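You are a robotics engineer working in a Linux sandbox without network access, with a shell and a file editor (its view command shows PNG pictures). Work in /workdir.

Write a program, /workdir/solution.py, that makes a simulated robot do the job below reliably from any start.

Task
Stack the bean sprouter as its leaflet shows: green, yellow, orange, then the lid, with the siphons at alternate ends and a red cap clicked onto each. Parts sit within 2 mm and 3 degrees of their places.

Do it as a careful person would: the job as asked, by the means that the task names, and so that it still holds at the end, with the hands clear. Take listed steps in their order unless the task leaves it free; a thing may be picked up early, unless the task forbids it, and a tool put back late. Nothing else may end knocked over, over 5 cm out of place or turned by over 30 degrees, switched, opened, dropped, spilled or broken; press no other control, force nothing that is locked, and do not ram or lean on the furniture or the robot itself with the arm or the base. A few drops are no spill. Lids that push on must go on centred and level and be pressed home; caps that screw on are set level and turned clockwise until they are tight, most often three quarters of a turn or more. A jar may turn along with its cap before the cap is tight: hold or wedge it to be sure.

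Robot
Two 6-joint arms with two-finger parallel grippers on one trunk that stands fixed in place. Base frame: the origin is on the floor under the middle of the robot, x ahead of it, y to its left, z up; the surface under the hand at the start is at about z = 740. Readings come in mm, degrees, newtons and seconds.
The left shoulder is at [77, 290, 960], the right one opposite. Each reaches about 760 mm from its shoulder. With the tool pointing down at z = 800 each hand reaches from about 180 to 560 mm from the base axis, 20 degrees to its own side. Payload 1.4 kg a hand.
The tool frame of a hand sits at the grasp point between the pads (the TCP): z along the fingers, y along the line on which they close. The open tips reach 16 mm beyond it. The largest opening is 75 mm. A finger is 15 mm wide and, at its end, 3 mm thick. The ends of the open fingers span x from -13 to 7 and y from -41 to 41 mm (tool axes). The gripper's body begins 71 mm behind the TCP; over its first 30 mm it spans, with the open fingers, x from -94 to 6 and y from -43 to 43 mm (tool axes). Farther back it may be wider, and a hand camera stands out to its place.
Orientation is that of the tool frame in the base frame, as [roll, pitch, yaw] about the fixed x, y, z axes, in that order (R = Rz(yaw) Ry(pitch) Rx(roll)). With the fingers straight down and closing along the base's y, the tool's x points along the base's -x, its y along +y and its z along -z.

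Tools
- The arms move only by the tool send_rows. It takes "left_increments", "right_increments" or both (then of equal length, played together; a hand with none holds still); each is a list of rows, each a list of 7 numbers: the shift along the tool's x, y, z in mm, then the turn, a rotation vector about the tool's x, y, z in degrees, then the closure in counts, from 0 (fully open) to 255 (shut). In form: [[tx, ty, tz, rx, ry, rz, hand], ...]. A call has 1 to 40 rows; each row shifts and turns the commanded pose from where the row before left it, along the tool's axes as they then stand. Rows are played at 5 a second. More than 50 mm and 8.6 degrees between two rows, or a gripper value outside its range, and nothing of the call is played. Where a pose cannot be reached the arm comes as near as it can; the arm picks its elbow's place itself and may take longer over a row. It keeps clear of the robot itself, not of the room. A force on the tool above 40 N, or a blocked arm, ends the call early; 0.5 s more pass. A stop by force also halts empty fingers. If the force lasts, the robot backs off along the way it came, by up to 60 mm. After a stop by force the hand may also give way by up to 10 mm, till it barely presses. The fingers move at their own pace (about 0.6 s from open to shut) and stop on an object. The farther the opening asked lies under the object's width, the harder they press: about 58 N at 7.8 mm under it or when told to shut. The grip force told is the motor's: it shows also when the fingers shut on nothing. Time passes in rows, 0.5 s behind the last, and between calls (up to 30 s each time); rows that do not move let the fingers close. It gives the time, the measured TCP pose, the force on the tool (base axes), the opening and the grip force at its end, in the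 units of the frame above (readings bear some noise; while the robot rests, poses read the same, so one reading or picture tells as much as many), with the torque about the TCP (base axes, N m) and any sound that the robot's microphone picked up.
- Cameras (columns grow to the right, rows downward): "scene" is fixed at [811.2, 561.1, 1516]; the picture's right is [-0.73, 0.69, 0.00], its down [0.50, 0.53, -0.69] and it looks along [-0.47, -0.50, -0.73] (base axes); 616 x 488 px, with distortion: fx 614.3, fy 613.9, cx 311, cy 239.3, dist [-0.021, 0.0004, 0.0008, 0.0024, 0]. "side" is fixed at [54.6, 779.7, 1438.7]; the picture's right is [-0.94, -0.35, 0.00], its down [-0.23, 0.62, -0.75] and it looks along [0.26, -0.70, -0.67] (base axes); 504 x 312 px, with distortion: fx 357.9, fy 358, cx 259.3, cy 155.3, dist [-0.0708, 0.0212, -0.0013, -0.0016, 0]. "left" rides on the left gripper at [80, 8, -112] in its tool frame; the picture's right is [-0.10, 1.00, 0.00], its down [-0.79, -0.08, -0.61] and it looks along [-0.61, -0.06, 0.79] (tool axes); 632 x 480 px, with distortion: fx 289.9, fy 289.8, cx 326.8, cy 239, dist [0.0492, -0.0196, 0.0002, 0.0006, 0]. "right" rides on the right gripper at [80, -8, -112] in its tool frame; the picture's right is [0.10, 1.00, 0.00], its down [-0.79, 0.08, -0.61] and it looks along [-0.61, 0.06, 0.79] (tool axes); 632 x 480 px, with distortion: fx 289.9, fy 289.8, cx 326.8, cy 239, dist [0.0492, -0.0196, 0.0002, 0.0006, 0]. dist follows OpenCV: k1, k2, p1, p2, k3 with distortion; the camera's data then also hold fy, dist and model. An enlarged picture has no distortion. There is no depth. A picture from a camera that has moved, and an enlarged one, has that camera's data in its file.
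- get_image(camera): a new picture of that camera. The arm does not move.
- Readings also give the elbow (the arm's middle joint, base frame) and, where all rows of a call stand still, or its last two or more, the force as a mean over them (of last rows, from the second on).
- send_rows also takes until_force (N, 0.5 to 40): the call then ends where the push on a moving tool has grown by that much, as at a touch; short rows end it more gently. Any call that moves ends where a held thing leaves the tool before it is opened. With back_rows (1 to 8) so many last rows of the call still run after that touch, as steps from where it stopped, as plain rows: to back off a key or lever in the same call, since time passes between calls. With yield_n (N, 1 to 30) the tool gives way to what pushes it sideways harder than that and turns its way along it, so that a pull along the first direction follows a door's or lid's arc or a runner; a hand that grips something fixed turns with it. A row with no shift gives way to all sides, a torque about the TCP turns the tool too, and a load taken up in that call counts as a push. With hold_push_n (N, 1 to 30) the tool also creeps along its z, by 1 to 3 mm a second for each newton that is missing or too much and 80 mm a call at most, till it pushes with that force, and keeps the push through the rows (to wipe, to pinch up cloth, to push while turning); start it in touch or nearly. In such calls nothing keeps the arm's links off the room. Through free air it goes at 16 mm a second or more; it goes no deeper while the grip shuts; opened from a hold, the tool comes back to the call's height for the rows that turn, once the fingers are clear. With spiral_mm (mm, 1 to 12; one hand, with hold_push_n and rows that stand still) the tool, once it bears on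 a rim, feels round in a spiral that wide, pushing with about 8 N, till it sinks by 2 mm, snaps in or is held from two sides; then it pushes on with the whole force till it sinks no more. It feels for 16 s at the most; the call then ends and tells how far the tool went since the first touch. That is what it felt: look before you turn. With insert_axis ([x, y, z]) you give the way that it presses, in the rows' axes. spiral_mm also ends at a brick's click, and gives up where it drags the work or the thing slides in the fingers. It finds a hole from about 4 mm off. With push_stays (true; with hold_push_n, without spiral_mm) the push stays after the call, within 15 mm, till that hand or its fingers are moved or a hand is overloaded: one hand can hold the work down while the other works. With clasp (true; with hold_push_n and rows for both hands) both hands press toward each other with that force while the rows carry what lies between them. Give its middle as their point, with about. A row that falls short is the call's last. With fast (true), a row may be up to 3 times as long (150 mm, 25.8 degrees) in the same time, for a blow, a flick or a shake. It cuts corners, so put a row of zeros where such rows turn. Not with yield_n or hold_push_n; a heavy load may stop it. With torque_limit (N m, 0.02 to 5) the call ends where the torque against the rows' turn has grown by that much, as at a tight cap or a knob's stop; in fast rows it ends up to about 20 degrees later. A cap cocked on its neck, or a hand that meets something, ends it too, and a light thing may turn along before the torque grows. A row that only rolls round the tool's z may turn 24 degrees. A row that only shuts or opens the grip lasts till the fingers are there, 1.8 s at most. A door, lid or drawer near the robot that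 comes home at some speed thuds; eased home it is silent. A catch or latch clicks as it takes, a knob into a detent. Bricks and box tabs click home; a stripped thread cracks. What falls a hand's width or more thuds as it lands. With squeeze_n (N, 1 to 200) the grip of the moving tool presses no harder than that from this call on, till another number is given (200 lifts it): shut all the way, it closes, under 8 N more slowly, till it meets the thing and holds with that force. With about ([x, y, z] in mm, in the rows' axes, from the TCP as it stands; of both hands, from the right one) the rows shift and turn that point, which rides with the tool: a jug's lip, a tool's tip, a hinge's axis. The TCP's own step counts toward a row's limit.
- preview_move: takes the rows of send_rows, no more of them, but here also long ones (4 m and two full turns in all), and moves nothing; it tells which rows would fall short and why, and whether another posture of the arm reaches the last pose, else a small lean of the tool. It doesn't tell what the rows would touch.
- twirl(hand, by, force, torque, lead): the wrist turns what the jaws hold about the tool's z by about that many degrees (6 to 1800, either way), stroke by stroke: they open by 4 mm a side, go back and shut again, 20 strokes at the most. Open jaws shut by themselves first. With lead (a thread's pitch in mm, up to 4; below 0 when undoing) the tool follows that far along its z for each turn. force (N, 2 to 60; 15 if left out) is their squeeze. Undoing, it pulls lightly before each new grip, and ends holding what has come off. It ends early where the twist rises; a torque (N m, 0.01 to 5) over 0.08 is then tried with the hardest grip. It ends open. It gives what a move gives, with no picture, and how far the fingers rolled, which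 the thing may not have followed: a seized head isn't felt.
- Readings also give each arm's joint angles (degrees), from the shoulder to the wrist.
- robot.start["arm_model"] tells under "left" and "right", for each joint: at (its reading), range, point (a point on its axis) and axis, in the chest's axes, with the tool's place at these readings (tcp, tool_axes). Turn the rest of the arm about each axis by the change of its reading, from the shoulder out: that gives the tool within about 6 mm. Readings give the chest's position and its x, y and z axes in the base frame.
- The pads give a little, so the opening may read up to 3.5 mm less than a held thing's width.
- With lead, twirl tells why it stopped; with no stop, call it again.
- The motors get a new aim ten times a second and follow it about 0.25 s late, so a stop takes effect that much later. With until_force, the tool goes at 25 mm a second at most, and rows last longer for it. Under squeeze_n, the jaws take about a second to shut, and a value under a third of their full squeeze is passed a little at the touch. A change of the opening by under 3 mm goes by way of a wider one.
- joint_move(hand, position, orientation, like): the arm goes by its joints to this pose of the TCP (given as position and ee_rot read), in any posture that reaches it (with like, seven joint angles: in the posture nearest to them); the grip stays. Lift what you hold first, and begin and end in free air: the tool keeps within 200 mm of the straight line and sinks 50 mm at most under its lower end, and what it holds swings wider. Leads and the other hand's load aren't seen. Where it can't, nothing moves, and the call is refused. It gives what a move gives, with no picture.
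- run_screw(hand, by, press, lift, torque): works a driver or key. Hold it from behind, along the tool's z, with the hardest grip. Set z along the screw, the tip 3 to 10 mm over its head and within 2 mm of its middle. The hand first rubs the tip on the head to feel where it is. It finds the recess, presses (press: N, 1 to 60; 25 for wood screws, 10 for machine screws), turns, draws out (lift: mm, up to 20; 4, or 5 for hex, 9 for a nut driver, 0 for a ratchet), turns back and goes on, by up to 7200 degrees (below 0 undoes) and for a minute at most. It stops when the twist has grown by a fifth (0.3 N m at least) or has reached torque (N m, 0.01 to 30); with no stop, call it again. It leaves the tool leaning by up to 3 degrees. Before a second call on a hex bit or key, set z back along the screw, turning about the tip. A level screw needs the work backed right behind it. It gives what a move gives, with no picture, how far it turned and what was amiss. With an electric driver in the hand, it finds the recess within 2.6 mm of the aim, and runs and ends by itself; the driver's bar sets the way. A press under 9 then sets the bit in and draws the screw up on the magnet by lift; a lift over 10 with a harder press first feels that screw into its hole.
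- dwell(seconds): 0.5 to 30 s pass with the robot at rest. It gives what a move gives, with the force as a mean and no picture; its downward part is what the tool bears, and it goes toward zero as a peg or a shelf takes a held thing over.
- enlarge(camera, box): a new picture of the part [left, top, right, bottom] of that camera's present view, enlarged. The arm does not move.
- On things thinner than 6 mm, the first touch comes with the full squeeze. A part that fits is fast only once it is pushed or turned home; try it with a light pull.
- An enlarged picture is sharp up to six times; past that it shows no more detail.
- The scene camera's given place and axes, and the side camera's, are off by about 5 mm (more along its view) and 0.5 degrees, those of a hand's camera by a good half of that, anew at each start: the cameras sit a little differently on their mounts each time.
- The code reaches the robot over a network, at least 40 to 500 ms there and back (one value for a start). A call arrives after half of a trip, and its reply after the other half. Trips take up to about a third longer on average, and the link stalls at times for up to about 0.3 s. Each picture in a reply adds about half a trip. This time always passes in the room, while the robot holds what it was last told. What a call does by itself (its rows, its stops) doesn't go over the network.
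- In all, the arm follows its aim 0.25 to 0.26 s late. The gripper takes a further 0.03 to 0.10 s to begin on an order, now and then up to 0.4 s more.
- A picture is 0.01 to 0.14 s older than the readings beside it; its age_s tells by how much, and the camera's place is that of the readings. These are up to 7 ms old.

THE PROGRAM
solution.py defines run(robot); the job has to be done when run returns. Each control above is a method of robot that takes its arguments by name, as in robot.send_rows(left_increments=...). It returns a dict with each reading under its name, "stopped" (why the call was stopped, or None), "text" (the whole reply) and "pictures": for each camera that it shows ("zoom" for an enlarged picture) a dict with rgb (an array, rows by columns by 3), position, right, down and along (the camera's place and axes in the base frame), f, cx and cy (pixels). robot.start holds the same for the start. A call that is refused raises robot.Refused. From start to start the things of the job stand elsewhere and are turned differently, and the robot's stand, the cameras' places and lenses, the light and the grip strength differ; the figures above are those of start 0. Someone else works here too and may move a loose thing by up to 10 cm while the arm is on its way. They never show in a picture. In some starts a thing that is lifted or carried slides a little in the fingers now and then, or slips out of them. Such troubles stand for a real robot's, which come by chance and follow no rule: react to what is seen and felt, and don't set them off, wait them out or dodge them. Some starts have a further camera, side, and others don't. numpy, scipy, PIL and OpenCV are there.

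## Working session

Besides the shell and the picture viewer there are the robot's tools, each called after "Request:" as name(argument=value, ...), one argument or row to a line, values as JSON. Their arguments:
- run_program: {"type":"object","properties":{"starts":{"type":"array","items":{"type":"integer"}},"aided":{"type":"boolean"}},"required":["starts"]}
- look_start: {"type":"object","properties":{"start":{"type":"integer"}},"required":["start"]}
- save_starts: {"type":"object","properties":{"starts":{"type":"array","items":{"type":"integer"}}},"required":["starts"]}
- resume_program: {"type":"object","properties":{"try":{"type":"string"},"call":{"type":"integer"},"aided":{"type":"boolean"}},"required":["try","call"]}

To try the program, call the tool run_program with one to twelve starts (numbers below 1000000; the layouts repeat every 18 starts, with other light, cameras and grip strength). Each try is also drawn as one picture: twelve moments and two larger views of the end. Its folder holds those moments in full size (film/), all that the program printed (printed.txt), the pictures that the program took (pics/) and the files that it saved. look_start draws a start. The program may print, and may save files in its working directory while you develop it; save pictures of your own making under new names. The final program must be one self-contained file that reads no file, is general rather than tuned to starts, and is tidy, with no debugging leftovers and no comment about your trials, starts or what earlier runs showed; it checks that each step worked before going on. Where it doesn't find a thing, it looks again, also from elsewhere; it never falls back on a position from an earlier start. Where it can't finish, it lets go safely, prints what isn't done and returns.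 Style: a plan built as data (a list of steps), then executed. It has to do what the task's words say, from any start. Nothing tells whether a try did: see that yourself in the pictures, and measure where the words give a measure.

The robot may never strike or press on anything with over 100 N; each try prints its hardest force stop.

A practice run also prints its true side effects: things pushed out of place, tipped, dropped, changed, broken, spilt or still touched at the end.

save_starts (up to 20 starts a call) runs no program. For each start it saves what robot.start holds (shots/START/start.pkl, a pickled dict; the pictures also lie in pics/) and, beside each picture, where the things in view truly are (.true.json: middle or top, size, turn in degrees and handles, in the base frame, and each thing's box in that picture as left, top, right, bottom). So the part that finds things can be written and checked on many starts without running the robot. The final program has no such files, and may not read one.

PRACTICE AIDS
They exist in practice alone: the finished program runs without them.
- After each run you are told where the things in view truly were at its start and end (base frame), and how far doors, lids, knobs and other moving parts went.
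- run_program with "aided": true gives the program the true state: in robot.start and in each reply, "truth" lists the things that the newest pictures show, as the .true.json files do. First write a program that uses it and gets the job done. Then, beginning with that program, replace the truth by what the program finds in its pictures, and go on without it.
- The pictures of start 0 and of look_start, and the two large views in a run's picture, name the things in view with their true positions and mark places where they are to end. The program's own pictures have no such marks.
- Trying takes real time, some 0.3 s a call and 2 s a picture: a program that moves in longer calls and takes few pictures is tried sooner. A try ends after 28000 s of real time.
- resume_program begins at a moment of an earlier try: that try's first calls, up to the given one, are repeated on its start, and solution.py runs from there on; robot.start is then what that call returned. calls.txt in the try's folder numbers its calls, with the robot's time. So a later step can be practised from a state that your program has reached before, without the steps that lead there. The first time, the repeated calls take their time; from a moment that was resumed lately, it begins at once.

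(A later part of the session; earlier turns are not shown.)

```bash
cd /workdir; cat dev/src/40_belief.py dev/src/50_eyes.py
```

```text
# ------------------------------------------------------ what is believed where

class Belief:
    """A Kalman filter over named poses and joint vectors, each with six freedoms."""

    def __init__(self):
        self.mean, self.span, self.covariance = {}, {}, np.zeros((0, 0))

    def set(self, name, value, covariance):
        if name not in self.span:
            self.span[name] = slice(len(self.covariance), len(self.covariance) + 6)
            self.covariance = np.pad(self.covariance, (0, 6))
        self.replace(name, value, np.zeros((6, len(self.covariance))))
        self.loosen(name, covariance)

    def loosen(self, name, covariance):
        self.covariance[self.span[name], self.span[name]] += covariance

    def replace(self, name, value, J):
        """Gives an entry a new value that depends on the old state with the slope J."""
        span = self.span[name]
        self.mean[name] = value
        self.covariance[span] = J @ self.covariance
        self.covariance[:, span] = self.covariance @ J.T

    def fade(self, name, kept, sigmas):
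        """Keeps a share of a vector and draws the rest anew."""
        J = np.zeros((6, len(self.covariance)))
        J[:, self.span[name]] = np.diag(kept)
        self.replace(name, kept * self.mean[name], J)
        self.loosen(name, spread(*sigmas) * (1 - kept ** 2))

    def stepped(self, name, step):
        value = self.mean[name]
        return value @ from_vector(step) if value.ndim == 2 else value + step

    def slope(self, function, names, mean):
        back = inv(function(mean))
        J = np.zeros((6, len(self.covariance)))
        for name, i in itertools.product(names, range(6)):
            step = 0.01 * np.eye(6)[i]
            value = mean[name] @ from_vector(step) if mean[name].ndim == 2 else mean[name] + step
            J[:, self.span[name].start + i] = 100 * to_vector(back @ function({**mean, name: value}))
        return J

    def doubt(self, function, names):
        J = self.slope(function, names, self.mean)
        return J @ self.covariance @ J.T

    def effect(self, function, slack):
        """The doubt that loosening some entries would add to a pose."""
        J = self.slope(function, slack, self.mean)
        return sum(J[:, self.span[name]] @ covariance @ J[:, self.span[name]].T for name, covariance in slack.items())

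    def update(self, function, names, fitted, information, noise):
        """Takes in a pose that was fitted with this belief's doubt, plus the noise, as its prior."""
        mean, step = self.mean, np.zeros(len(self.covariance))
        for _ in range(3):
            J = self.slope(function, names, mean)
            before = J @ self.covariance @ J.T + noise
            gain = np.linalg.solve(before, J @ self.covariance).T
            step = gain @ (to_vector(inv(function(mean)) @ fitted) + J @ step)
            mean = {name: self.stepped(name, step[span]) for name, span in self.span.items()}
            if np.abs(step).max() < 0.5:
                break
        after = np.linalg.inv(np.linalg.inv(before) + information)
        covariance = self.covariance - gain @ (before - after) @ gain.T
        self.mean, self.covariance = mean, (covariance + covariance.T) / 2


class World:
    """The arms, the cameras and the parts.  The arms' true angles are learnt from the pictures."""

    PLAY = (0.15, 0.08, 0.1, 0.25, 0.25, 0.25)

    def __init__(self, start):
        self.arms = {hand: Arm(start, hand) for hand in HANDS}
        self.belief = Belief()
        self.parent = {}
        self.known = set()
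        self.covered = set()
        self.base_of = {}
        self.leaflet = None
        self.clicked = False
        for camera, picture in start["pictures"].items():
            T = View(picture).pose
            if camera in HANDS:
                self.parent[camera + " camera"] = camera
                self.belief.set(camera + " camera", inv(self.arms[camera].reading) @ T, spread(2, 2, 3.5, 0.3, 0.3, 0.3))
                self.belief.set(camera + " offsets", np.zeros(6), spread(1.5, 1.5, 1.5, 2.5, 2.5, 2.5))
                self.belief.set(camera + " play", np.zeros(6), spread(*self.PLAY))
            else:
                self.belief.set(camera + " camera", T, spread(5, 5, 9, 0.5, 0.5, 0.5))

    def frame(self, name, mean=None):
        """The believed pose of a hand's tool, a camera or a part."""
        mean = mean or self.belief.mean
        if name in HANDS:
            arm = self.arms[name]
            return arm.forward(arm.joints + mean[name + " offsets"] + mean[name + " play"]) @ arm.residue
        return self.frame(self.parent[name], mean) @ mean[name] if name in self.parent else mean[name]

    def sources(self, name):
        if name in HANDS:
            return {name + " offsets", name + " play"}
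        return {name} | (self.sources(self.parent[name]) if name in self.parent else set())

    def relation(self, origin, name):
        """The pose of a frame in another (None is the base) as a function of the state, and what it depends on."""
        if origin is None:
            return lambda mean: self.frame(name, mean), self.sources(name)
        return lambda mean: inv(self.frame(origin, mean)) @ self.frame(name, mean), self.sources(origin) ^ self.sources(name)

    def offsets(self, hand):
        return self.belief.mean[hand + " offsets"] + self.belief.mean[hand + " play"]

    def listen(self, reply):
        self.clicked |= any(sound in str(reply.get("heard")) for sound in ("snap", "click"))

    def note(self, reply):
        """Takes in new readings; the farther an arm went, the less is known of its errors."""
        self.listen(reply)
        for hand, arm in self.arms.items():
            before = arm.joints
            arm.read(reply)
            moved = np.abs(arm.joints - before)
            self.belief.loosen(hand + " offsets", spread(0.02, 0.025, 0.035, 0.055, 0.05, 0.04) * moved.sum())
            self.belief.fade(hand + " play", np.exp(-moved - 0.05 * moved.sum()), self.PLAY)

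    def attach(self, name, hand):
        """From now on the part rides with the hand, or with None stays where it is."""
        function, names = self.relation(hand, name)
        mean = self.belief.mean
        self.belief.replace(name, function(mean), self.belief.slope(function, names, mean))
        self.parent.pop(name, None)
        if hand:
            self.parent[name] = hand

    def join(self, name, base):
        """Notes a part as placed; a cap, or the tray under another, needs no more watching."""
        self.base_of[name] = base
        self.known.add(name)
        self.covered.add(name if name in CAPS else base)

    def holds(self, tray, name):
        """Whether a part's middle is over a tray's floor."""
        return (np.abs((inv(self.frame(tray)) @ self.frame(name))[:2, 3]) < HALF).all()

    def load(self, hand):
        return next((name for name in PARTS if self.parent.get(name) == hand), None)

    def slack(self, name, across, up, tilt, yaw):
        """A covariance for a part, given about the vertical."""
        A = adjoint(pose(self.frame(name)[:3, :3].T))
        return A @ spread(across, across, up, tilt, tilt, yaw) @ A.T

    def loosen(self, name, *sigmas):
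        self.belief.loosen(name, self.slack(name, *sigmas))

    def in_view(self):
        return [name for name in PARTS if name in self.known and name not in self.covered]

    def leaflet_block(self):
        """The leaflets lean back; while they haven't been seen, they count as close behind the dish."""
        foot = self.leaflet
        if foot is None:
            foot = level(self.frame("dish")[0, 3] + 110 if "dish" in self.known else 550, 200, TABLE, 0)
        return foot @ turn(y=30) @ shift(20, LEAFLET_WIDTH / 2 - 590, 155), np.array([22, 600, 160])

    def blocks(self, without=(), solid=False):
        """The leaflets, the robot's own stand and the parts."""
        blocks = [self.leaflet_block(), (shift(10, 0, 832), np.array([155, 435, 35]))]
        for name in self.in_view():
            if name not in without:
                T = self.frame(name)
                blocks += part_blocks(kind_of(name), T, solid)
                if self.base_of.get(name) in self.covered:
                    under = (T[2, 3] - TABLE) / 2
                    blocks.append((T @ shift(z=-under), np.append(HALF, under)))
        return blocks

    def balls(self, hand):
        return self.arms[hand].balls(self.frame(hand), self.arms[hand].gap)[0]

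    def margin(self, hand, poses):
        return self.arms[hand].margin(np.asarray(poses), self.offsets(hand))


# ------------------------------------------------------------------ looking

class Eyes:
    """Takes pictures and brings the world up to date with them."""

    NOISE = spread(0.12, 0.12, 0.2, 0.15, 0.15, 0.08)

    def __init__(self, robot, world):
        self.robot, self.world = robot, world
        self.shaken = False
        self.lenses = {camera: View(picture) for camera, picture in robot.start["pictures"].items()}
        self.fixed = tuple(camera for camera in self.lenses if camera not in HANDS)

    def take(self, camera, points=None):
        """A new view, enlarged about the points if they are given; None if they are out of the picture."""
        lens = self.lenses[camera]
        lens.pose = self.world.frame(camera + " camera")
        low, high = np.zeros(2), lens.size
        if points is not None:
            pixels = lens.project(points)
            low, high = np.maximum(pixels.min(0), 0), np.minimum(pixels.max(0), lens.size)
            if (high - low < 4).any():
                return None
        share = max(((high - low + 8) / lens.size).max(), 1 / 6)
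        if share > 0.7:
            reply = self.robot.get_image(camera=camera)
        else:
            size = share * lens.size
            corner = np.clip((low + high - size) / 2, 0, lens.size - size)
            reply = self.robot.enlarge(camera=camera, box=[int(value) for value in (*corner, *(corner + size))])
        self.world.listen(reply)
        view = View(reply["pictures"].get("zoom") or reply["pictures"][camera], camera)
        view.pose = lens.pose
        if camera in HANDS:
            for hull in finger_hulls(self.world.arms[camera].gap):
                view.hide(apply(self.world.frame(camera), hull), 1.0)
        return view

    def around(self, name, T=None):
        T = self.world.frame(name) if T is None else T
        return apply(T, corners(kind_of(name), 10))

    def find_fingers(self, hand):
        """Learns how the hand's camera sits from where it sees the open fingers."""
        view = self.take(hand)
        view.hidden[:] = 0
        T = self.world.frame(hand)
        fit = fit_pose(view, "fingers", T, self.doubt(view, hand), T, 8)
        if fit.support > 0.7:
            self.accept(view, hand, fit)

    def doubt(self, view, name):
        return self.world.belief.doubt(*self.world.relation(view.camera + " camera", name)) + self.NOISE

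    def match(self, view, name, start=None, reach=None, slack=0.0, kind=None):
        """Fits a part, or with kind a piece of it, leaving out what the other parts and the arms hide."""
        world = self.world
        view.pose, guess = world.frame(view.camera + " camera"), world.frame(name)
        doubt = self.doubt(view, name) + slack
        reach = reach or min(1.5 + 2.5 * math.sqrt(np.trace(doubt[:3, :3])), 22)
        blocks = world.blocks([] if kind else [name], not kind and name not in CAPS)[world.leaflet is None:]
        balls = np.vstack([world.balls(hand) for hand in HANDS if hand != view.camera]) * (1, 1, 1, 1.2)
        return fit_pose(view, kind or kind_of(name), guess, doubt, guess if start is None else start, reach,
                        blocks, balls, name in world.base_of)

    def accept(self, view, name, fit):
        relation = self.world.relation(view.camera + " camera", name)
        self.world.belief.update(*relation, inv(view.pose) @ fit.pose, fit.information, self.NOISE)
        view.pose = self.world.frame(view.camera + " camera")

    def track(self, view, name, kind=None):
        """Whether a part is seen about where it is believed to be; None if the view can't tell.

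        Where the fit is poor, it is tried whether an arm has given way, and then whether the part has shifted too.
        """
        world = self.world
        if view is None or (name in CAPS and view.scale(world.frame(name)[:3, 3]) < 1.0):
            return None
        function, names = world.relation(view.camera + " camera", name)
        arms = {source: spread(0.4, 0.3, 0.4, 1, 1, 0.7) for source in names if source.endswith("offsets")}
        shifted = {name: world.slack(name, *((3, 3, 5, 5) if name in world.parent else (7, 0.3, 0.3, 5)))}
        best, chosen = self.match(view, name, kind=kind), {}
        if best.seen < 0.2:
            return None
        for slack in [arms] * bool(arms) + [{**arms, **shifted}] * (not kind):
            if best.support < 0.85 or best.surprise > 4:
                fit = self.match(view, name, slack=world.belief.effect(function, slack), kind=kind)
                if fit.seen > 0.3 and fit.support > max(best.support + 0.08 if best.surprise < 4 else 0, 0.68):
                    best, chosen = fit, slack
        if best.support < 0.6 or best.surprise > 5:
            return False if best.seen > 0.5 else None
        for source, covariance in chosen.items():
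            world.belief.loosen(source, covariance)
            log("    loosened", source, view.camera, kind or name)  # DEV
        self.shaken |= bool(chosen)
        self.accept(view, name, best)
        return True

    def look(self, cameras, names):
        """Looks closely at parts and returns those that some camera has seen."""
        caps, boxes = [name for name in names if name in CAPS], [name for name in names if name not in CAPS]
        sights = []
        for camera in cameras:
            if boxes:
                view = self.take(camera, np.vstack([self.around(name) for name in boxes]))
                sights += [(view, name, None) for name in boxes]
            for cap in caps:
                view = self.take(camera, np.vstack([self.around(cap), self.around(cap) - (0, 0, 12)]))
                sights += [(view, cap, None)] + [(view, name, "siphon") for name in boxes if cap in self.world.parent]
        for _ in range(2):
            self.shaken = False
            seen = {name for view, name, kind in sights if self.track(view, name, kind) and not kind}
            if not self.shaken or len(sights) == 1:
                break
        return seen

    def aimed(self, view):
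        """Whether it is known well enough which way the camera looks."""
        doubt = self.world.belief.doubt(*self.world.relation(None, view.camera + " camera"))
        return np.trace(doubt[3:5, 3:5]) < 2.5

    def scan(self, camera):
        """Checks the known parts in a whole picture and looks for the others; returns the verdicts on the known."""
        world, view, verdicts = self.world, self.take(camera), {}
        for name in PARTS:
            aimed = self.aimed(view)
            if name in world.covered or not (aimed or name in TRAYS):
                continue
            if name in world.known and aimed:
                verdicts[name] = self.track(view, name)
            elif name in world.known:
                self.recognise(view, name, box_candidates(view, name, world.frame(name)[2, 3]))
            elif name in CAPS:
                self.find_cap(view, name)
            else:
                heights = [world.frame(name)[2, 3]] if name in world.base_of else [TABLE]
                self.recognise(view, name, [T for z in heights for T in box_candidates(view, name, z)])
        if world.leaflet is None and self.aimed(view):
            foot, score = leaflet_foot(view)
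            log("leaflet", camera, round(score, 2), None if foot is None else foot[:2, 3])  # DEV
            world.leaflet = foot if score > 0.78 else None
        return verdicts

    def vacant(self, name, T):
        """Whether a part could be at T, for all that is known of the others."""
        if min(norm(T[:2, 3] - arm.base[:2]) for arm in self.world.arms.values()) > 680:
            return False
        if self.world.leaflet is not None and apply(inv(self.world.leaflet), T[:3, 3])[0] > 60 * (name not in CAPS):
            return False
        others = [other for other in self.world.known if other != name and (other in CAPS) == (name in CAPS)]
        return all(norm(self.world.frame(other)[:3, 3] - T[:3, 3]) > (13 if name in CAPS else 30) for other in others)

    def recognise(self, view, name, guesses):
        """Takes the guess that an enlarged picture bears out, if there is one."""
        world, new = self.world, name not in self.world.known
        former = world.belief.mean.get(name)
        for guess in guesses:
            if not self.vacant(name, guess):
                continue
            if former is not None and guess[:3, 0] @ former[:3, 0] < 0:
                guess = guess @ turn(z=180)
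            if new:
                world.belief.set(name, guess, spread(40, 40, 0.2, 0.15, 0.15, 15))
            fit = self.match(view, name, guess, 14)
            if fit.support < 0.4 or fit.seen < 0.45:
                continue
            close = self.take(view.camera, self.around(name, fit.pose))
            fit = self.match(close, name, fit.pose, 5)
            if fit.support < 0.72 or fit.seen < 0.45 or fit.surprise > 5:
                continue
            if new and name in TRAYS and name not in world.base_of:
                lead = siphon_contrast(close, fit.pose) - siphon_contrast(close, fit.pose @ turn(z=180))
                log("siphon", name, round(lead, 2))  # DEV
                if abs(lead) < 0.3:
                    continue
                if lead < 0:
                    world.belief.mean[name] = guess @ turn(z=180)
                    fit = self.match(close, name, fit.pose @ turn(z=180), 2)
            self.accept(close, name, fit)
            world.known.add(name)
            view.pose = close.pose
            return
        if new and former is not None:
            world.belief.mean[name] = former

    def surface(self, view, pixel):
        """The height of what a small thing at this pixel rests on."""
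        heights = [TABLE]
        for name in set(self.world.in_view()) - set(CAPS):
            T = self.world.frame(name) @ shift(z=FLOOR[name])
            if (np.abs(apply(inv(T), view.on_plane(pixel, T[2, 3] + CAP_RADIUS))[:2]) < HALF).all():
                heights.append(T[2, 3])
        return max(heights)

    def find_cap(self, view, name):
        """Tries the red spots in turn; a cap that has been handled may also lie or stand on its head."""
        world, former = self.world, self.world.belief.mean.get(name)
        near = (300, 100) if former is None else former[:2, 3]
        spots = [(view.on_plane(pixel, self.surface(view, pixel) + 9.5) - (0, 0, 9.5), area)
                 for pixel, area in red_spots(view)]
        for foot, area in sorted(spots, key=lambda spot: norm(spot[0][:2] - near)):
            if not (90 < area / view.scale(foot) ** 2 < 700 and self.vacant(name, shift(*foot))):
                continue
            close = self.take(view.camera, self.around(name, shift(*foot)))
            guesses = [shift(*foot) @ rest for rest in cap_rests()[:1 if former is None else None]]
            guess = max(guesses, key=lambda T: self.try_cap(close, name, T)[0])
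            _, fit = self.try_cap(close, name, guess)
            if fit.support > 0.75 and fit.seen > 0.6:
                self.accept(close, name, fit)
                world.known.add(name)
                return
        if former is not None:
            world.belief.mean[name] = former

    def try_cap(self, view, name, guess):
        self.world.belief.set(name, guess, 0.0)
        self.world.loosen(name, 20, 0.2 if guess[2, 3] < TABLE + 0.1 else 0.5, 0.3, 20 * abs(guess[2, 0]))
        fit = self.match(view, name, guess, 4)
        return fit.support, fit
```

```bash
cd /workdir; cat dev/src/60_motion.py dev/src/70_planner.py
```

```text
# ------------------------------------------------------------------- moving

def other(hand):
    return HANDS[hand == "left"]


class Mover:
    """Brings the tools to true poses by ways that keep clear of everything known."""

    def __init__(self, robot, world):
        self.robot, self.world = robot, world
        self.stations = {hand: self.station_poses(arm) for hand, arm in world.arms.items()}

    def rows(self, hand, readings):
        arm = self.world.arms[hand]
        closure = round(255 * (1 - arm.opening / OPEN))
        return [[*to_vector(inv(a) @ b).round(4).tolist(), closure] for a, b in zip([arm.reading] + readings, readings)]

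    def play(self, hand, readings, **options):
        """Moves through poses as the arm reads them; returns why it was stopped, if it was."""
        rows = self.rows(hand, readings)
        for first in range(0, len(rows), 40):
            reply = self.robot.send_rows(**{hand + "_increments": rows[first:first + 40]}, **options)
            self.world.note(reply)
            if "left the tool" in str(reply["stopped"]):
                self.world.note(self.robot.dwell(seconds=1.0))
            self.check_load(hand)
            if "out of reach" in reply["text"]:
                raise Trouble(f"the {hand} hand fell short")
            if reply["stopped"]:
                return reply["stopped"]
        return None

    def check_load(self, hand):
        name, arm = self.world.load(hand), self.world.arms[hand]
        if name and arm.gap < 0.45 * GRIPS[kind_of(name)].holding:
            self.world.attach(name, None)
            self.world.known.discard(name)
            raise Trouble(f"{name} has left the fingers")

    def readings(self, hand, poses):
        return [self.world.arms[hand].bent(T, -self.world.offsets(hand)) for T in poses]

    def follow(self, hand, poses):
        stopped = self.play(hand, self.readings(hand, poses))
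        if stopped:
            raise Trouble(f"the {hand} hand was stopped: {stopped}")

    def line(self, hand, T, step=12.0):
        self.follow(hand, straight(self.world.frame(hand), T, step))

    def press(self, hand, T, force):
        """Moves toward T until something pushes back; returns whether something did."""
        return bool(self.play(hand, self.readings(hand, straight(self.world.frame(hand), T, 3.0)), until_force=force))

    def settle(self, hand, T, tolerance):
        """Repeats a short move until the readings have got there, as friction holds the joints back."""
        for _ in range(4):
            if norm((self.world.frame(hand) - T)[:3, 3] * (1, 1, 0.7)) < tolerance:
                return
            self.line(hand, T, 8)

    def approach(self, hand, T, tolerance):
        """Comes down to T with a run-up that moves every joint the same way each time, so that friction repeats."""
        arm = self.world.arms[hand]
        ways = np.sign(arm.inverse(shift(z=20) @ T) - arm.inverse(T) + (1, 0, 0, 0, 1, 1))
        run_up = [arm.bent(shift(z=height) @ T, ways * bias)
                  for height, bias in ((15, 1.2), (15, 1.2), (12, 0.6), (9, 0), (6, 0), (3, 0), (0, 0))]
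        for _ in range(6):
            now = self.world.frame(hand)
            self.follow(hand, straight(now, shift(z=max(T[2, 3] + 15 - now[2, 3], 0)) @ now, 7) + run_up)
            if norm((self.world.frame(hand) - T)[:3, 3] * (1, 1, 0.4)) < tolerance:
                return

    def grip(self, hand, opening):
        arm = self.world.arms[hand]
        arm.opening = opening
        self.play(hand, [arm.reading])

    def swept(self, hand, poses):
        """The balls of an arm and its load at each pose."""
        world, arm, poses = self.world, self.world.arms[hand], np.asarray(poses)
        balls, name = arm.balls(poses, max(arm.gap, arm.opening)), world.load(hand)
        if name:
            return np.hstack([balls, place_balls(poses @ world.belief.mean[name], part_balls(kind_of(name)))])
        return balls

    def routes(self, hand, A, B, floor):
        """Ways from A to B, the low and direct ones first."""
        arm = self.world.arms[hand]
        options = itertools.product(range(0, 200, 20), (0, 60, 130, 200))
        for rise, pull in sorted(options, key=lambda option: option[0] + option[1] / 2):
            z = max(min(A[2, 3], B[2, 3]), floor) + rise
            a, b = (shift(z=max(z - T[2, 3], 0)) @ T for T in (A, B))
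            c, d = (shift(*unit(arm.base[:2] - T[:2, 3]) * np.clip(norm(arm.base[:2] - T[:2, 3]) - 220, 0, pull)) @ T
                    for T in (a, b))
            legs = [straight(A, a, 20), straight(a, c, 25), arm.arc(c, d), straight(d, b, 25), straight(b, B, 20)]
            yield [T for leg in legs for T in leg + leg[-1:]]

    def travel(self, hand, goal):
        world, start, name = self.world, self.world.frame(hand), self.world.load(hand)
        blocks, neighbour = world.blocks([name], solid=True), world.balls(other(hand))
        hanging = start[2, 3] - self.swept(hand, [start])[0, :, 2].min()
        floor = TABLE + hanging + (40 if name in CAPS else 70)
        best, most = None, 0.0
        for poses in self.routes(hand, start, goal, floor):
            if world.margin(hand, poses).min() < min(world.margin(hand, [start, goal]).min(), 2) - 1:
                continue
            balls = self.swept(hand, [start] + poses)
            room = np.minimum(clearance(balls, blocks), ball_clearance(balls, neighbour) - 15)
            share = room.min() + 12 - min(room[0], room[-1], 12)
            if share > most + 0.5 and self.playable(hand, poses):
                best, most = poses, share
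            if most > 11:
                break
        if most < 5:
            raise Trouble(f"no clear way for the {hand} hand")
        self.follow(hand, best)

    def playable(self, hand, poses):
        """Asks the robot whether the arm gets through the poses without meeting the robot itself."""
        rows = self.rows(hand, self.readings(hand, poses[::-1][::1 + len(poses) // 20][::-1]))
        reply = self.robot.preview_move(**{hand + "_increments": rows})
        self.world.listen(reply)
        return "fall short" not in reply["text"]

    @staticmethod
    def station_poses(arm):
        options = itertools.product(range(-72, 73, 12), (200, 260, 320, 380, 440), (150, 210, 270), range(-75, 76, 25),
                                    (0, 20, 40))
        return np.array([hand_pose(apply(level(*arm.base[:2], TABLE, bearing), (radius, 0, height)), bearing + swing, lean)
                         for bearing, radius, height, swing, lean in options])

    def watch(self, hand, point, avoid=None, screen=None):
        """Brings a hand to where its camera sees a point past the balls screen, clear of the balls avoid."""
        world = self.world
        now = world.frame(hand)
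        poses = np.concatenate([[now], self.stations[hand]])
        cameras = poses @ world.belief.mean[hand + " camera"]
        x, y, z = np.einsum("nji,nj->in", cameras[:, :3, :3], point - cameras[:, :3, 3])
        distance, z = np.sqrt(x * x + y * y + z * z), np.maximum(z, 1)
        cost = np.abs(distance - 290) + 500 * (ramp(np.abs(x / z), 0.3, 1.3) + ramp(np.abs(y / z + 0.47), 0.08, 0.5))
        cost += 40 + 0.08 * norm(poses[:, :3, 3] - now[:3, 3], axis=1) + 1e4 * (world.margin(hand, poses) < 6)
        cost[0] -= 40
        blocks, neighbour = world.blocks(solid=True), world.balls(other(hand))
        avoid = neighbour if avoid is None else np.vstack([neighbour, avoid])
        probes = point + np.array([(0, 0, 0), (50, 0, 0), (-50, 0, 0), (0, 50, 0), (0, -50, 0)])
        choices = []
        for i in np.argsort(cost)[:np.sum(cost < (450 if screen is None else 1e4))]:
            balls = self.swept(hand, poses[i:i + 1])
            if ball_clearance(balls, avoid)[0] > 65 and clearance(balls, blocks)[0] > 30:
                sight = 1 if screen is None else in_sight(cameras[i, :3, 3], probes, [], screen).mean()
                choices.append((cost[i] + 250 * (1 - sight), i))
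            if len(choices) == 40:
                break
        for _, i in sorted(choices)[:8]:
            try:
                return None if i == 0 else self.travel(hand, poses[i])
            except Trouble:
                continue
        raise Trouble(f"no place for the {hand} hand to watch from")


# ----------------------------------------------------------------- planning

Move = namedtuple("Move", "cost name hand grasp base seat")


def grasps(kind):
    """Tool poses in a part's frame, and how much each is disliked."""
    if kind == "cap":
        holds = [((0, 0, 15), yaw, 0.0) for yaw in range(0, 360, 15)]
    elif kind == "lid":
        holds = [((0, 0, 24), yaw, 0.0) for yaw in (0, 180)]
    else:
        x, y = HALF - WALL / 2
        holds = [hold for side, way, offset in itertools.product((-1, 1), (0, 180), (0, -22, 22))
                 for hold in (((offset, side * y, 29), way, abs(offset) / 25),
                              ((side * x, offset, 29), way + 90, 0.5 + 0.1 * side + abs(offset) / 25))]
    options = list(itertools.product(holds, (0, 10, 20, 30, -10)))
    poses = [hand_pose(point, yaw, lean) @ shift(1.5, 0, -8) for (point, yaw, _), lean in options]
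    return np.array(poses), np.array([dislike + (lean / 22) ** 2 for (_, _, dislike), lean in options])


def seats(kind, base):
    """The poses that a part may have on its base."""
    if kind == "cap":
        return [level(*SIPHON[:2], CAP_SEAT, yaw) for yaw in range(0, 360, 15)]
    yaws = (180,) if kind in TRAYS and base in TRAYS else (0, 180)
    return [level(0, 0, TOP[base] - FOOT, yaw) for yaw in yaws]


class Planner:
    """Chooses the hand and the grasp, and a place to set a part down where one grasp won't do."""

    def __init__(self, world):
        self.world = world
        self.grasps = {kind: grasps(kind) for kind in GRIPS}
        self.tried = []
        self.ground = None

    def costs(self, poses, blocks, opening):
        """For each hand and tool pose, how tight it is there and above it for the joints and the fingers."""
        both = np.stack([poses, shift(z=HOVER) @ poses])
        near = [(B, half) for B, half in blocks if norm(B[:3, 3] - poses[:, :3, 3], axis=1).min() < norm(half) + 200]
        near += [(shift(z=TABLE - 106), np.array([2e3, 2e3, 100]))]
        costs = np.full((2, len(poses)), np.inf)
        for cost, hand in zip(costs, HANDS):
            margin = self.world.margin(hand, both).min(0)
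            able = margin > 3
            if able.any():
                room = clearance(self.world.arms[hand].balls(both[:, able], opening), near).reshape(2, -1).min(0)
                tight = 3 * ramp(margin[able], 25, 3) ** 3 + 3 * ramp(room, 14, 2) ** 2
                reach = norm(poses[able, :2, 3] - self.world.arms[hand].base[:2], axis=1)
                cost[able] = np.where(room > 2, tight + reach / 1000, np.inf)
            for tried in self.tried:
                cost += 0.6 * (norm((poses - tried)[:, :3] * (60, 60, 60, 1), axis=(1, 2)) < 25)
        return costs

    def grasp_costs(self, kind, T, blocks, opening):
        return self.costs(T @ self.grasps[kind][0], blocks, opening)

    def best(self, name, picking, placing, base, seat):
        total = picking + placing + self.grasps[kind_of(name)][1]
        hand, grasp = np.unravel_index(np.argmin(total), total.shape)
        return Move(total[hand, grasp], name, HANDS[hand], self.grasps[kind_of(name)][0][grasp], base, seat)

    def direct(self, names, base, below, options):
        """The best move of one of the parts to one of the seats on a base at below, and what placing costs."""
        kind = kind_of(names[0])
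        blocks = self.world.blocks(names)
        placings = [self.grasp_costs(kind, below @ seat, blocks, GRIPS[kind].loose) for seat in options]
        moves = [self.best(name, picking, placing, base, seat)
                 for name, picking in zip(names, map(self.picking, names)) for seat, placing in zip(options, placings)]
        return min(moves, key=lambda move: move.cost), np.min(placings, 0)

    def picking(self, name):
        kind = kind_of(name)
        return self.grasp_costs(kind, self.world.frame(name), self.world.blocks([name]), GRIPS[kind].wide)

    def first_seat(self):
        """Which way round the first tray goes, so that all three are easiest to place."""
        def effort(seat):
            below, total = self.world.frame("dish"), 0.0
            for name, base in zip(TRAYS, ("dish",) + TRAYS):
                seat = seat if base == "dish" else seats(name, base)[0]
                total += min(self.direct([name], base, below, [seat])[0].cost, 9)
                below = below @ seat
            return total
        return min(seats(TRAYS[0], "dish"), key=effort)

    def note_ground(self):
        """Where the parts stand, and between them, there is free table."""
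        points = np.vstack([apply(self.world.frame(name), corners(kind_of(name))) for name in self.world.in_view()])
        self.ground = cv2.convexHull(points[:, :2].astype(np.float32))

    def free_places(self, name):
        """Level poses on the table where a part has room, the nearest first."""
        kind, T = kind_of(name), self.world.frame(name)
        steps, yaws = range(-450, 451, 25), (0,) if kind == "cap" else range(0, 360, 30)
        places = np.array([level(T[0, 3] + x, T[1, 3] + y, TABLE, yaw_of(T) + yaw)
                           for x, y in sorted(itertools.product(steps, steps), key=norm)
                           if cv2.pointPolygonTest(self.ground, (T[0, 3] + x, T[1, 3] + y), True) > 45 for yaw in yaws])
        blocks = self.world.blocks([name], solid=True) + [(shift(60, 0, TABLE), np.array([100, 500, 100]))]
        return places[clearance(place_balls(places, part_balls(kind)), blocks) > 10]

    def turn_cap(self, name):
        """A move that stands a fallen cap on the table, or else lays it so that the next one can."""
        T, blocks, wide = self.world.frame(name), self.world.blocks([name]), GRIPS["cap"].wide
        middle, lying = apply(T, (0, 0, 11)), tilt_of(T) < 135
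        axis = math.degrees(math.atan2(T[1, 2], T[0, 2]))
        places = self.free_places(name)
        places = list(places[:10]) + list(places[10:100:5])
        moves = []
        for lean, final in ((40, -36), (-36, 40), (33, -35), (-28, 40), (0, 0), (20, 20))[:None if lying else 4]:
            picks = np.array([hand_pose(middle, axis + yaw, lean) @ shift(1, 0, -12)
                              for yaw in range(0, 360, 30 if not lying else 180 if lean else 90)])
            puts = np.array([hand_pose(place[:3, 3] + (0, 0, 11), yaw, final) @ shift(1, 0, -12)
                             for place in places for yaw in range(0, 360, 20)])
            putting = self.costs(puts, blocks, wide) + norm(puts[:, :3, 3] - middle, axis=1) / 150
            for pick, picking in zip(picks, self.costs(picks, blocks, wide).T):
                ends = puts @ inv(pick) @ T
                for hand, first, second in zip(HANDS, picking, putting):
                    outward = unit(ends[:, :2, 3] - self.world.arms[hand].base[:2])
                    left_to_do = np.select([ends[:, 2, 2] > 0.9, np.abs(ends[:, 2, 2]) < 0.4],
                                           [0, 12 + 4 * np.sum(outward * ends[:, :2, 2], 1)], np.inf)
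                    total = first + second + left_to_do + (lean not in (40, -36)) + 3 * abs(pick[:3, 1] @ T[:3, 2])
                    moves.append(Move(total.min(), name, hand, inv(T) @ pick, None, ends[np.argmin(total)]))
        return min(moves, key=lambda move: move.cost)

    def plan(self, names, base, options):
        """The next move toward having one of the parts on its base."""
        standing = [name for name in names if name not in CAPS or tilt_of(self.world.frame(name)) < 45]
        move = self.carry(standing, base, options) if standing else self.turn_cap(names[0])
        if math.isinf(move.cost):
            raise Trouble(f"no grasp brings {move.name} nearer to its place")
        return move

    def carry(self, names, base, options):
        move, placing = self.direct(names, base, self.world.frame(base), options)
        if move.cost < 7:
            return move
        for name in names:
            kind, blocks, picking = kind_of(name), self.world.blocks([name]), self.picking(name)
            places = self.free_places(name)
            for T in list(places[:12]) + list(places[12::1 + 6 * (len(places) // 900)]):
                there = self.grasp_costs(kind, T, blocks, GRIPS[kind].wide)
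                first, second = self.best(name, picking, there, None, T), self.best(name, there, placing, base, None)
                cost = 3 + 0.7 * (first.cost + second.cost)
                if cost < move.cost:
                    move = first._replace(cost=cost)
        return move
```

```bash
cd /workdir; cat dev/src/80_job.py dev/src/90_dev.py
```

```text
# ------------------------------------------------------------------ the job

class Job:
    def __init__(self, robot):
        self.world = World(robot.start)
        self.eyes = Eyes(robot, self.world)
        self.mover = Mover(robot, self.world)
        self.planner = Planner(self.world)
        self.troubles = (Trouble, robot.Refused)
        self.picked_at = None
        self.fruitless = 0

    def search(self, found, near):
        """Looks from where the hands are, and then from elsewhere, until found() holds."""
        grid = [np.array([x, y, TABLE]) for x in (270, 430, 590) for y in (-300, -120, 60, 240, 420)]
        for point in [None] + sorted([near] + grid, key=lambda point: norm(point - near)):
            hands = HANDS
            if point is not None:
                hands = (min(HANDS, key=lambda hand: norm(point - self.world.arms[hand].base)),)
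                try:
                    self.mover.watch(hands[0], point)
                except Trouble:
                    continue
            for camera in self.eyes.fixed + hands:
                self.eyes.scan(camera)
            log("missing", set(PARTS) - self.world.known)  # DEV
            if found():
                return

    def require(self, names):
        """Makes sure that at least one of the parts has been found."""
        world = self.world
        if world.known.isdisjoint(names):
            self.search(lambda: not world.known.isdisjoint(names), world.frame(names[0])[:3, 3])
        if world.known.isdisjoint(names):
            self.fruitless += 1
            raise Trouble(f"can't find {names[0]}")

    def survey(self):
        world = self.world
        for hand in HANDS:
            self.eyes.find_fingers(hand)
        self.search(lambda: world.known == set(PARTS) and world.leaflet is not None, np.array([450, 60, TABLE]))
        if world.known != set(PARTS):
            raise Trouble("can't find " + ", ".join(sorted(set(PARTS) - world.known)))
        self.planner.note_ground()

    def refresh(self):
        """Checks that the parts are where they were, and looks round for those that aren't."""
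        world = self.world
        verdicts = [self.eyes.scan(camera) for camera in HANDS + ("scene",)]
        doubted = [name for name in world.in_view() if not any(verdict.get(name) for verdict in verdicts)
                   and any(verdict.get(name) is False for verdict in verdicts)]
        world.known -= {name for name in doubted if not self.eyes.look(self.eyes.lenses, [name])}
        if world.known != set(PARTS):
            self.search(lambda: True, np.zeros(3))

    def expect(self, cameras, names):
        """Looks at parts; what isn't seen has to be searched for."""
        lost = set(names) - self.eyes.look(cameras, names)
        lost -= self.eyes.look([camera for camera in self.eyes.lenses if camera not in cameras], lost)
        if lost:
            self.world.known -= lost - set(self.world.parent)
            raise Trouble(" and ".join(sorted(lost)) + " not seen where expected")

    def goal(self, move):
        return move.seat if move.base is None else self.world.frame(move.base) @ move.seat

    def make_room(self, move):
        """The idle hand goes where it is out of the way and sees the place."""
        world, arm, hover = self.world, self.world.arms[move.hand], shift(z=60)
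        pick, place = world.frame(move.name) @ move.grasp, self.goal(move) @ move.grasp
        way = [pick, place] + arm.arc(world.frame(move.hand), hover @ pick) + arm.arc(hover @ pick, hover @ place)
        balls = arm.balls(way, OPEN)
        point = (self.goal(move) if move.base is None else world.frame(move.base))[:3, 3] + (0, 0, 45)
        self.mover.watch(other(move.hand), point, balls.reshape(-1, 4), balls[1])

    def pick(self, move):
        world, mover, name, hand = self.world, self.mover, move.name, move.hand
        grip, planned = GRIPS[kind_of(name)], world.frame(name)
        world.arms[hand].opening = grip.wide
        mover.travel(hand, shift(z=HOVER) @ planned @ move.grasp)
        for height in (HOVER - 10, 0):
            self.expect([hand], [name])
            if norm(to_vector(inv(planned) @ world.frame(name))) > 14:
                raise Trouble(f"{name} has moved")
            target = shift(z=height) @ world.frame(name) @ move.grasp
            if height == 0 and mover.press(hand, target, 12):
                raise Trouble(f"the fingers met something on their way to {name}")
            mover.settle(hand, target, 1.5)
        self.expect([hand], [name])
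        miss = to_vector(inv(world.frame(hand)) @ world.frame(name) @ move.grasp)
        log("grasp miss", miss)  # DEV
        if norm(miss) > 7:
            raise Trouble(f"{name} has moved")
        mover.settle(hand, world.frame(name) @ move.grasp, 1.8)
        mover.grip(hand, 0)
        world.loosen(name, 1.5, 0.4, 1, 1.5)
        if not 0.5 < world.arms[hand].gap / grip.holding < 2:
            raise Trouble(f"the fingers have not closed on {name}")
        self.eyes.look([hand], [name])
        world.attach(name, hand)
        self.picked_at = world.frame(hand)

    def lift(self, hand):
        """Raises a load, first drawing it out from under what overhangs it."""
        world, name, start = self.world, self.world.load(hand), self.world.frame(hand)

        def way(offset):
            low, out = shift(z=7) @ start, shift(*offset, 7) @ start
            top = shift(*offset, HOVER + 15) @ start
            return straight(start, low, 4) + [low] + straight(low, out, 8) + [out] + straight(out, top, 10)

        def merit(offset):
            room = clearance(self.mover.swept(hand, way(offset)), world.blocks([name])).min()
            return min(room, 7) - norm(offset) / 15

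        offsets = itertools.product((0, 15, 30, 45, -15), (0, -15, 15))
        self.mover.follow(hand, way(max(offsets, key=merit)))
        world.loosen(name, 0.4, 0.4 if name in CAPS else 2, 1.5, 0.5)
        self.expect([hand], [name])

    def put_down(self, hand, tool):
        """Sets the load on the table, with the tool about at the given pose."""
        world, name = self.world, self.world.load(hand)
        self.mover.travel(hand, shift(z=HOVER) @ tool)
        self.eyes.scan(hand)
        self.mover.settle(hand, shift(z=HOVER - 10) @ tool, 1.5)
        drop = lowest(kind_of(name), world.frame(name)) - TABLE
        self.mover.press(hand, shift(z=-drop - 2) @ world.frame(hand), 10)
        self.release(hand)
        world.known.discard(name)

    def miss(self, move):
        """The held part's pose in its goal's frame; a cap's turn doesn't count."""
        T = inv(self.goal(move)) @ self.world.frame(move.name)
        return T @ turn(z=-yaw_of(T)) if move.name in CAPS else T

    def aim(self, move, offset):
        """The tool pose that has the held part so far from its goal."""
        goal = self.goal(move)
        return goal @ shift(*offset) @ inv(goal @ self.miss(move)) @ self.world.frame(move.hand)

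    def place(self, move):
        """Lines the held part up over its base by sight and lowers it, again if it doesn't go home."""
        world, name, hand = self.world, move.name, move.hand
        self.expect([other(hand)], [move.base])
        self.mover.travel(hand, shift(z=HOVER + 8 * (name in CAPS)) @ self.goal(move) @ inv(world.belief.mean[name]))
        self.expect([hand, other(hand), "scene"], [move.base, name])
        for count in range(PROBES):
            radius = min(0.25 * max(count - 2, 0), 1.6 if name in CAPS else 1.0)
            self.line_up(move, radius * np.array([math.cos(2.4 * count), math.sin(2.4 * count)]))
            if self.enter(move, 0.9 + 0.1 * count) and (name not in CAPS or self.click(move)):
                return self.release(hand)
        raise Trouble(f"{name} doesn't go into its place")

    def line_up(self, move, aside):
        """Holds the part just above where it enters its base."""
        for count in range(5):
            self.mover.approach(move.hand, self.aim(move, (*aside, ENTRY[kind_of(move.name)] + 2.5)), 0.6)
            self.world.loosen(move.name, 0.15, 0.15, 0.3, 0.1)
            self.expect([move.hand, other(move.hand)], [move.base, move.name])
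            miss = to_vector(self.miss(move))
            log("miss", miss)  # DEV
            if norm(miss[:2] - aside) < 0.7 + 0.1 * count and abs(miss[5]) < 0.7:
                return

    def enter(self, move, tolerance):
        """Lowers the part by a short stroke, which presses only lightly where it catches; tells whether it went in."""
        world, name, hand = self.world, move.name, move.hand
        entry = ENTRY[kind_of(name)]
        depth = self.miss(move)[2, 3] - (entry - 6 if name in CAPS else -1)
        self.mover.line(hand, shift(z=-depth) @ world.frame(hand), 3)
        if name not in CAPS or self.miss(move)[2, 3] > entry - 4.5:
            world.loosen(name, 0.5, 0.7, 1, 0.5)
            world.loosen(move.base, 0.4, 0, 0, 0.3)
            self.eyes.look([hand, other(hand)], [move.base, name])
        miss = to_vector(self.miss(move))
        log("enter", miss)  # DEV
        return miss[2] < entry - 3 if name in CAPS else miss[2] < 3 and norm(miss[:2]) < tolerance

    def click(self, move):
        """Presses a cap that is on its siphon, harder if it doesn't click; tells whether it can be let go."""
        world = self.world
        for beyond, force in ((4, 15), (12, 25)):
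            self.mover.press(move.hand, shift(z=-self.miss(move)[2, 3] - beyond) @ world.frame(move.hand), force)
            if not world.clicked:
                world.loosen(move.name, 0.7, 1, 1.5, 0.7)
                self.eyes.look([move.hand, other(move.hand)], [move.base, move.name])
                log("unclicked", to_vector(self.miss(move)))  # DEV
            if world.clicked or self.miss(move)[2, 3] > 10:
                return world.clicked
        return True

    def release(self, hand):
        world, name = self.world, self.world.load(hand)
        grip = GRIPS[kind_of(name)]
        world.attach(name, None)
        world.loosen(name, 1.5, 1.5, 1.5, 1.5)
        self.mover.grip(hand, grip.loose)
        self.mover.line(hand, shift(z=HOVER + 4) @ world.frame(hand))

    def offset(self, name, base):
        """How far a part is from its place on a base: across, up, and in degrees."""
        T = inv(self.world.frame(base)) @ self.world.frame(name)
        miss = min((to_vector(inv(seat) @ T) for seat in seats(kind_of(name), base)), key=norm)
        return np.array([norm(miss[:2]), abs(miss[2]), 0 if name in CAPS else norm(miss[3:])])

    def sits(self, name, base):
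        """Whether a part is in its place: a cap by its click, or else as the pictures show it."""
        if name in CAPS and self.world.clicked:
            return True
        if name not in self.world.known or self.offset(name, base).max() > 8:
            return False
        self.world.loosen(base, 0.5, 0, 0, 0.3)
        seen = self.eyes.look(HANDS + self.eyes.fixed, [name, base])
        log_sits(self, name, base)  # DEV
        return name in seen and (self.offset(name, base) < (1.5, 1 if name in CAPS else 1.8, 2)).all()

    def recover(self):
        """Sets down what is held and draws the hands back."""
        world = self.world
        for hand in HANDS:
            name = world.load(hand)
            if name in CAPS and world.clicked:
                self.release(hand)
            elif name:
                self.put_down(hand, self.picked_at)
            elif clearance(world.balls(hand), world.blocks(solid=True)) < 8 or world.frame(hand)[2, 3] < TABLE + 65:
                self.mover.grip(hand, max(world.arms[hand].opening, 26))
                self.mover.line(hand, shift(z=40) @ world.frame(hand))

    def attempt(self, step, names):
        """Brings one of the parts to its place, or to where it can be grasped for that."""
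        self.refresh()
        self.require([step.base])
        self.require(names)
        options = [self.planner.first_seat()] if step.base == "dish" else seats(step.part, step.base)
        names = [name for name in names if name in self.world.known]
        inside = [name for name in names if self.world.holds(step.base, name)]
        move = self.planner.plan(inside or names, step.base, options)
        log_move(self, move)  # DEV
        self.planner.tried.append(self.world.frame(move.name) @ move.grasp)
        self.make_room(move)
        self.pick(move)
        if move.name in CAPS and move.base and self.offset(move.name, move.base)[0] < 5:
            self.click(move)
            return self.release(move.hand)
        self.lift(move.hand)
        if move.base is None:
            self.put_down(move.hand, move.seat @ move.grasp)
        else:
            self.place(move)

    def perform(self, step):
        world = self.world
        world.clicked = False
        names = [name for name in PARTS if kind_of(name) == step.part and name not in world.base_of]
        for _ in range(ATTEMPTS):
            try:
                self.recover()
                name = min(names, key=lambda name: self.offset(name, step.base).max())
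                if self.sits(name, step.base):
                    return world.join(name, step.base)
                self.attempt(step, names)
            except self.troubles as trouble:
                print(f"{step.part} onto {step.base}: {trouble}")
                if self.fruitless == 2:
                    break
        raise Trouble("too many attempts")

    def withdraw(self):
        """Lets go of what is held and takes both hands clear of everything."""
        top = [name for name in self.world.base_of if name not in CAPS][-1:]
        for _ in range(2):
            try:
                self.recover()
                for hand, name in itertools.product(HANDS, top):
                    self.mover.watch(hand, self.world.frame(name)[:3, 3])
                return
            except self.troubles as trouble:
                print(f"withdrawing: {trouble}")


def run(robot):
    robot = spy(robot)  # DEV
    job, remaining = Job(robot), list(PLAN)
    DEVS["job"] = job  # DEV
    try:
        job.survey()
        while remaining:
            job.perform(remaining[0])
            remaining.pop(0)
    except job.troubles as trouble:
        print(f"Giving up: {trouble}")
    job.withdraw()
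    for step in remaining:
        print(f"Not done: {step.part} onto {step.base}")
    if not remaining:
        print("The sprouter is stacked.")

import os as _os, time as _time, pickle as _pickle
np.set_printoptions(precision=1, suppress=True, linewidth=200)
DEVS = {"n": 0, "t": 0.0, "truth": {}, "file": None, "fit": 0, "t0": _time.time()}
_NAMES = {'green seed tray': 'green', 'yellow seed tray': 'yellow', 'orange seed tray': 'orange', 'sprouter drip dish': 'dish', 'sprouter lid': 'lid', 'siphon cap': 'cap'}


def log(*a):
    if DEVS["file"]:
        print(f"[{DEVS['n']} {DEVS['t']:.0f}s {_time.time() - DEVS['t0']:.0f}r]", *a, file=DEVS["file"], flush=True)


def _truth(kind, T):
    ts = [t for t in DEVS["truth"] or [] if _NAMES.get(t['name']) == kind]
    if not ts:
        return ""
    c = apply(T, (0, 0, (32 if kind == 'lid' else TOP[kind]) / 2))
    t = min(ts, key=lambda t: norm(c - t['centre']))
    return f"true {t['centre']} {t['yaw']} tilt {t.get('tilt')} err {c - t['centre']}"


class spy:
    def __init__(self, robot):
        self.r, self.start, self.Refused = robot, robot.start, robot.Refused
        DEVS["file"] = open("log.txt", "w"); _os.makedirs("fits", exist_ok=True)
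        import builtins
        globals()["print"] = lambda *a, **k: (builtins.print(*a, **k), None if k else log("PRINT", *a))

    def __getattr__(self, key):
        def call(**kw):
            DEVS["n"] += 1
            r = getattr(self.r, key)(**kw)
            DEVS["t"] = r.get("time_s", DEVS["t"]); DEVS["truth"] = r.get("truth") or DEVS["truth"]
            if key == "send_rows":
                h = [h for h in HANDS if h + "_increments" in kw][0]
                log("  rows", h, len(kw[h + "_increments"]), np.array(r[h + "_position"]), "F", np.array(r[h + "_ft_force"]), "gap", r[h + "_finger_gap"], r["stopped"] or "", r.get("heard") or "",
                    *[l[50:140] for l in r["text"].split("\n") if "short" in l])
            if key == "preview_move" and "short" in r["text"]:
                log("  preview", r["text"][25:110].replace("\n", " "))
            return r
        return call


def log_move(job, m):
    w = job.world
    a, b = w.frame(m.name) @ m.grasp, job.goal(m) @ m.grasp
    log("MOVE", m.name, m.hand, "cost", round(m.cost, 1), "base", m.base, "grasp", m.grasp[:3, 3], "lean", round(180 - tilt_of(m.grasp)),
        "q", w.arms[m.hand].inverse(a).round(), w.arms[m.hand].inverse(b).round(), "to", job.goal(m)[:3, 3], "off", w.offsets(m.hand))


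def log_sits(job, name, base):
    w = job.world
    log("sits", name, job.offset(name, base), (w.frame(name) - w.frame(base))[:2, 3], _truth(kind_of(name), w.frame(name)), _truth(base, w.frame(base)))


_fit_pose = fit_pose


def fit_pose(view, kind, guess, doubt, start, reach, *rest):
    f = _fit_pose(view, kind, guess, doubt, start, reach, *rest)
    if DEVS["file"] and f.seen > 0.15:
        DEVS["fit"] += 1
        n = DEVS["fit"]
        log(f"    fit#{n} {view.camera} {kind} sup {f.support:.2f} seen {f.seen:.2f} sur {f.surprise:.1f} sc {view.scale(f.pose[:3, 3]):.1f} d", to_vector(inv(guess) @ f.pose), _truth(kind, f.pose))
        if not hasattr(view, "file"):
            view.file = f"fits/{n}.jpg"
            cv2.imwrite(view.file, view.rgb[..., ::-1].astype(np.uint8), [1, 96, cv2.IMWRITE_JPEG_SAMPLING_FACTOR, cv2.IMWRITE_JPEG_SAMPLING_FACTOR_444])
        meta = {k: getattr(view, k) for k in ("camera", "size", "focal", "centre", "dist", "pose", "file")}
        _pickle.dump((meta, cv2.imencode(".png", view.hidden)[1], (kind, guess, doubt, start, reach, *rest), tuple(f), DEVS["truth"]), open(f"fits/{n}.pkl", "wb"))
    return f
```

```bash
cd /workdir; cat dev/sm dev/lg dev/sf.py dev/ed.py dev/util.py dev/build.py; ls runs | tail -8; ls shots | head -40 | tr '\n' ' '; df -h . | tail -1
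```

```text
#!/bin/bash
# compact summary of a run
for r in "$@"; do echo "== $r"; W=260 /workdir/dev/lg $r 0 99999 'fit#|  rows|preview|siphon [gyo]|missing set|grasp m|leaflet|loosened' | sed -E 's/^[0-9]+ miss \[(\S+) (\S+) .*/(\1 \2)/; s/^[0-9]+ enter \[(\S+ \S+ \S+).*/E[\1]/; s/ base .* lean/ lean/; s/ q \[.*//; s/^[0-9]+ sits [a-z]+( [0-9])? (\[[^]]*\]).*/S\2/' | tr '\n' ' ' | sed -E 's/([0-9]+ (MOVE|PRINT))/\n\1/g' | cut -c1-${W:-260} | sed '/^$/d'; echo; done
#!/bin/bash
# lg RUN_START [from to] [pattern to drop]
f=$(ls -d /workdir/runs/$(printf %03d ${1%_*})_start${1#*_})/log.txt
awk -v a=${2:-0} -v b=${3:-99999} '{n=substr($1,2)+0; if(n>=a&&n<=b) print}' $f | grep -Ev "${4:-fit#|  rows}" | sed -E 's/ [0-9]+s [0-9]+r\] +/ /; s/^\[//; s/  +/ /g; s/\[ /[/g; s/ \]/]/g; s/\.0([], ])/\1/g; s/-0\.([] ])/0\1/g; s/\.([] ])/\1/g; s/,//g' | cut -c1-${W:-170}
from util import *
ims=[]
for a in sys.argv[1:]:
    r,ns=a.split(':')
    for n in ns.split(','):
        v,args,f0,tr=loadfit(r,n); f=fit_pose(v,*args); im=draw(v)
        cv2.putText(im,f'{r}:{n} {v.camera} {args[0]} {f.support:.2f} {f.seen:.2f} {f.surprise:.1f}',(5,22),0,.7,(255,255,0),2); ims.append(im)
mont(ims,3 if len(ims)>4 else 2,sc=.75 if len(ims)>4 else 1)
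import glob
def sub(a,b,n=1):
    hits=[f for f in sorted(glob.glob('/workdir/dev/src/*.py')) if a in open(f).read()]
    c=sum(open(f).read().count(a) for f in hits)
    assert c==n or (n==0 and c),(c,a)
    for f in hits:
        s=open(f).read(); open(f,'w').write(s.replace(a,b))
def span(a,b,new):
    hits=[f for f in sorted(glob.glob('/workdir/dev/src/*.py')) if a in open(f).read()]
    assert len(hits)==1,(hits,a)
    s=open(hits[0]).read(); assert s.count(a)==1,a; i=s.index(a); j=s.index(b,i+1) if b else len(s)
    open(hits[0],'w').write(s[:i]+new+s[j:])
import sys; sys.path.insert(0,'/workdir/dev')
import pickle, json, glob, time
from S import *
import base
np.set_printoptions(precision=2,suppress=True,linewidth=200)
def draw(v,k=1,im=None):
    if im is None: im=cv2.resize(v.rgb.astype(np.uint8),None,fx=k,fy=k,interpolation=cv2.INTER_CUBIC)
    px,n,o,hit,free=v.debug[:5]
    for p,h,f in zip(px,hit,free):
        if f: cv2.circle(im,tuple(((p+.5)*k-.5).round().astype(int)),1,(0,255,255) if h else (255,0,255),-1)
    return im
def mont(ims,n,f='pics/a.png',sc=1):
    h=max(i.shape[0] for i in ims); w=max(i.shape[1] for i in ims)
    M=np.zeros((h*((len(ims)+n-1)//n),w*n,3),np.uint8)
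    for k,i in enumerate(ims): M[k//n*h:k//n*h+i.shape[0],k%n*w:k%n*w+i.shape[1]]=i
    cv2.imwrite('/workdir/'+f,cv2.resize(M,None,fx=sc,fy=sc,interpolation=cv2.INTER_AREA)[...,::-1])
def loadpic(f):
    p=json.load(open(f.replace('.png','.json'))); p['rgb']=cv2.imread(f)[...,::-1].copy(); return p
NAMES={'green seed tray':'green','yellow seed tray':'yellow','orange seed tray':'orange','sprouter drip dish':'dish','sprouter lid':'lid','siphon cap':'cap','sprouter leaflet':'leaflet'}
def start(s):
    st=pickle.load(open(f'/workdir/shots/{s}/start.pkl','rb')); th={}
    for f in glob.glob(f'/workdir/shots/{s}/pics/*.true.json'):
        for t in json.load(open(f))['things']: th[(t['name'],tuple(t['centre']))]=t
    return st,things(th.values())
def things(ts):
    out={'cap':[]}
    for t in ts:
        k=NAMES.get(t['name']); T=level(*t['centre'][:2],t['foot_top_z'][0],t['yaw'])
        if k=='cap': out[k].append(T)
        elif k: out[k]=T
    return out
def rundir(r): a,b=r.split('_'); return f'/workdir/runs/{int(a):03d}_start{b}'
def loadfit(run,n):
    d=rundir(run); meta,hid,args,f,tr=pickle.load(open(f'{d}/fits/{n}.pkl','rb'))
    v=View.__new__(View); v.__dict__.update(meta); v.rgb=cv2.imread(d+'/'+meta['file'])[...,::-1].astype(np.float32); v.hidden=cv2.imdecode(hid,0); v.tones={}
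    return v,args,Fit(*f),tr
import glob,sys
def build(dev=True):
    out=''
    for f in sorted(glob.glob('/workdir/dev/src/*.py')):
        if not dev and 'dev' in f.split('/')[-1]: continue
        out+=''.join(l for l in open(f) if dev or '# DEV' not in l)
    return out.rstrip()+'\n'
if __name__=='__main__':
    open('/workdir/dev/S.py','w').write(build())
    if len(sys.argv)>1: open('/workdir/solution.py','w').write(build(sys.argv[1]=='dev'))
014_start1
015_start0
015_start1
016_start1
017_start1
018_start1
019_start1
019_start2
0 1 10 11 12 13 14 15 16 17 2 3 4 5 6 7 8 9 /dev/vda        252G  3.2G   78G   4% /
```

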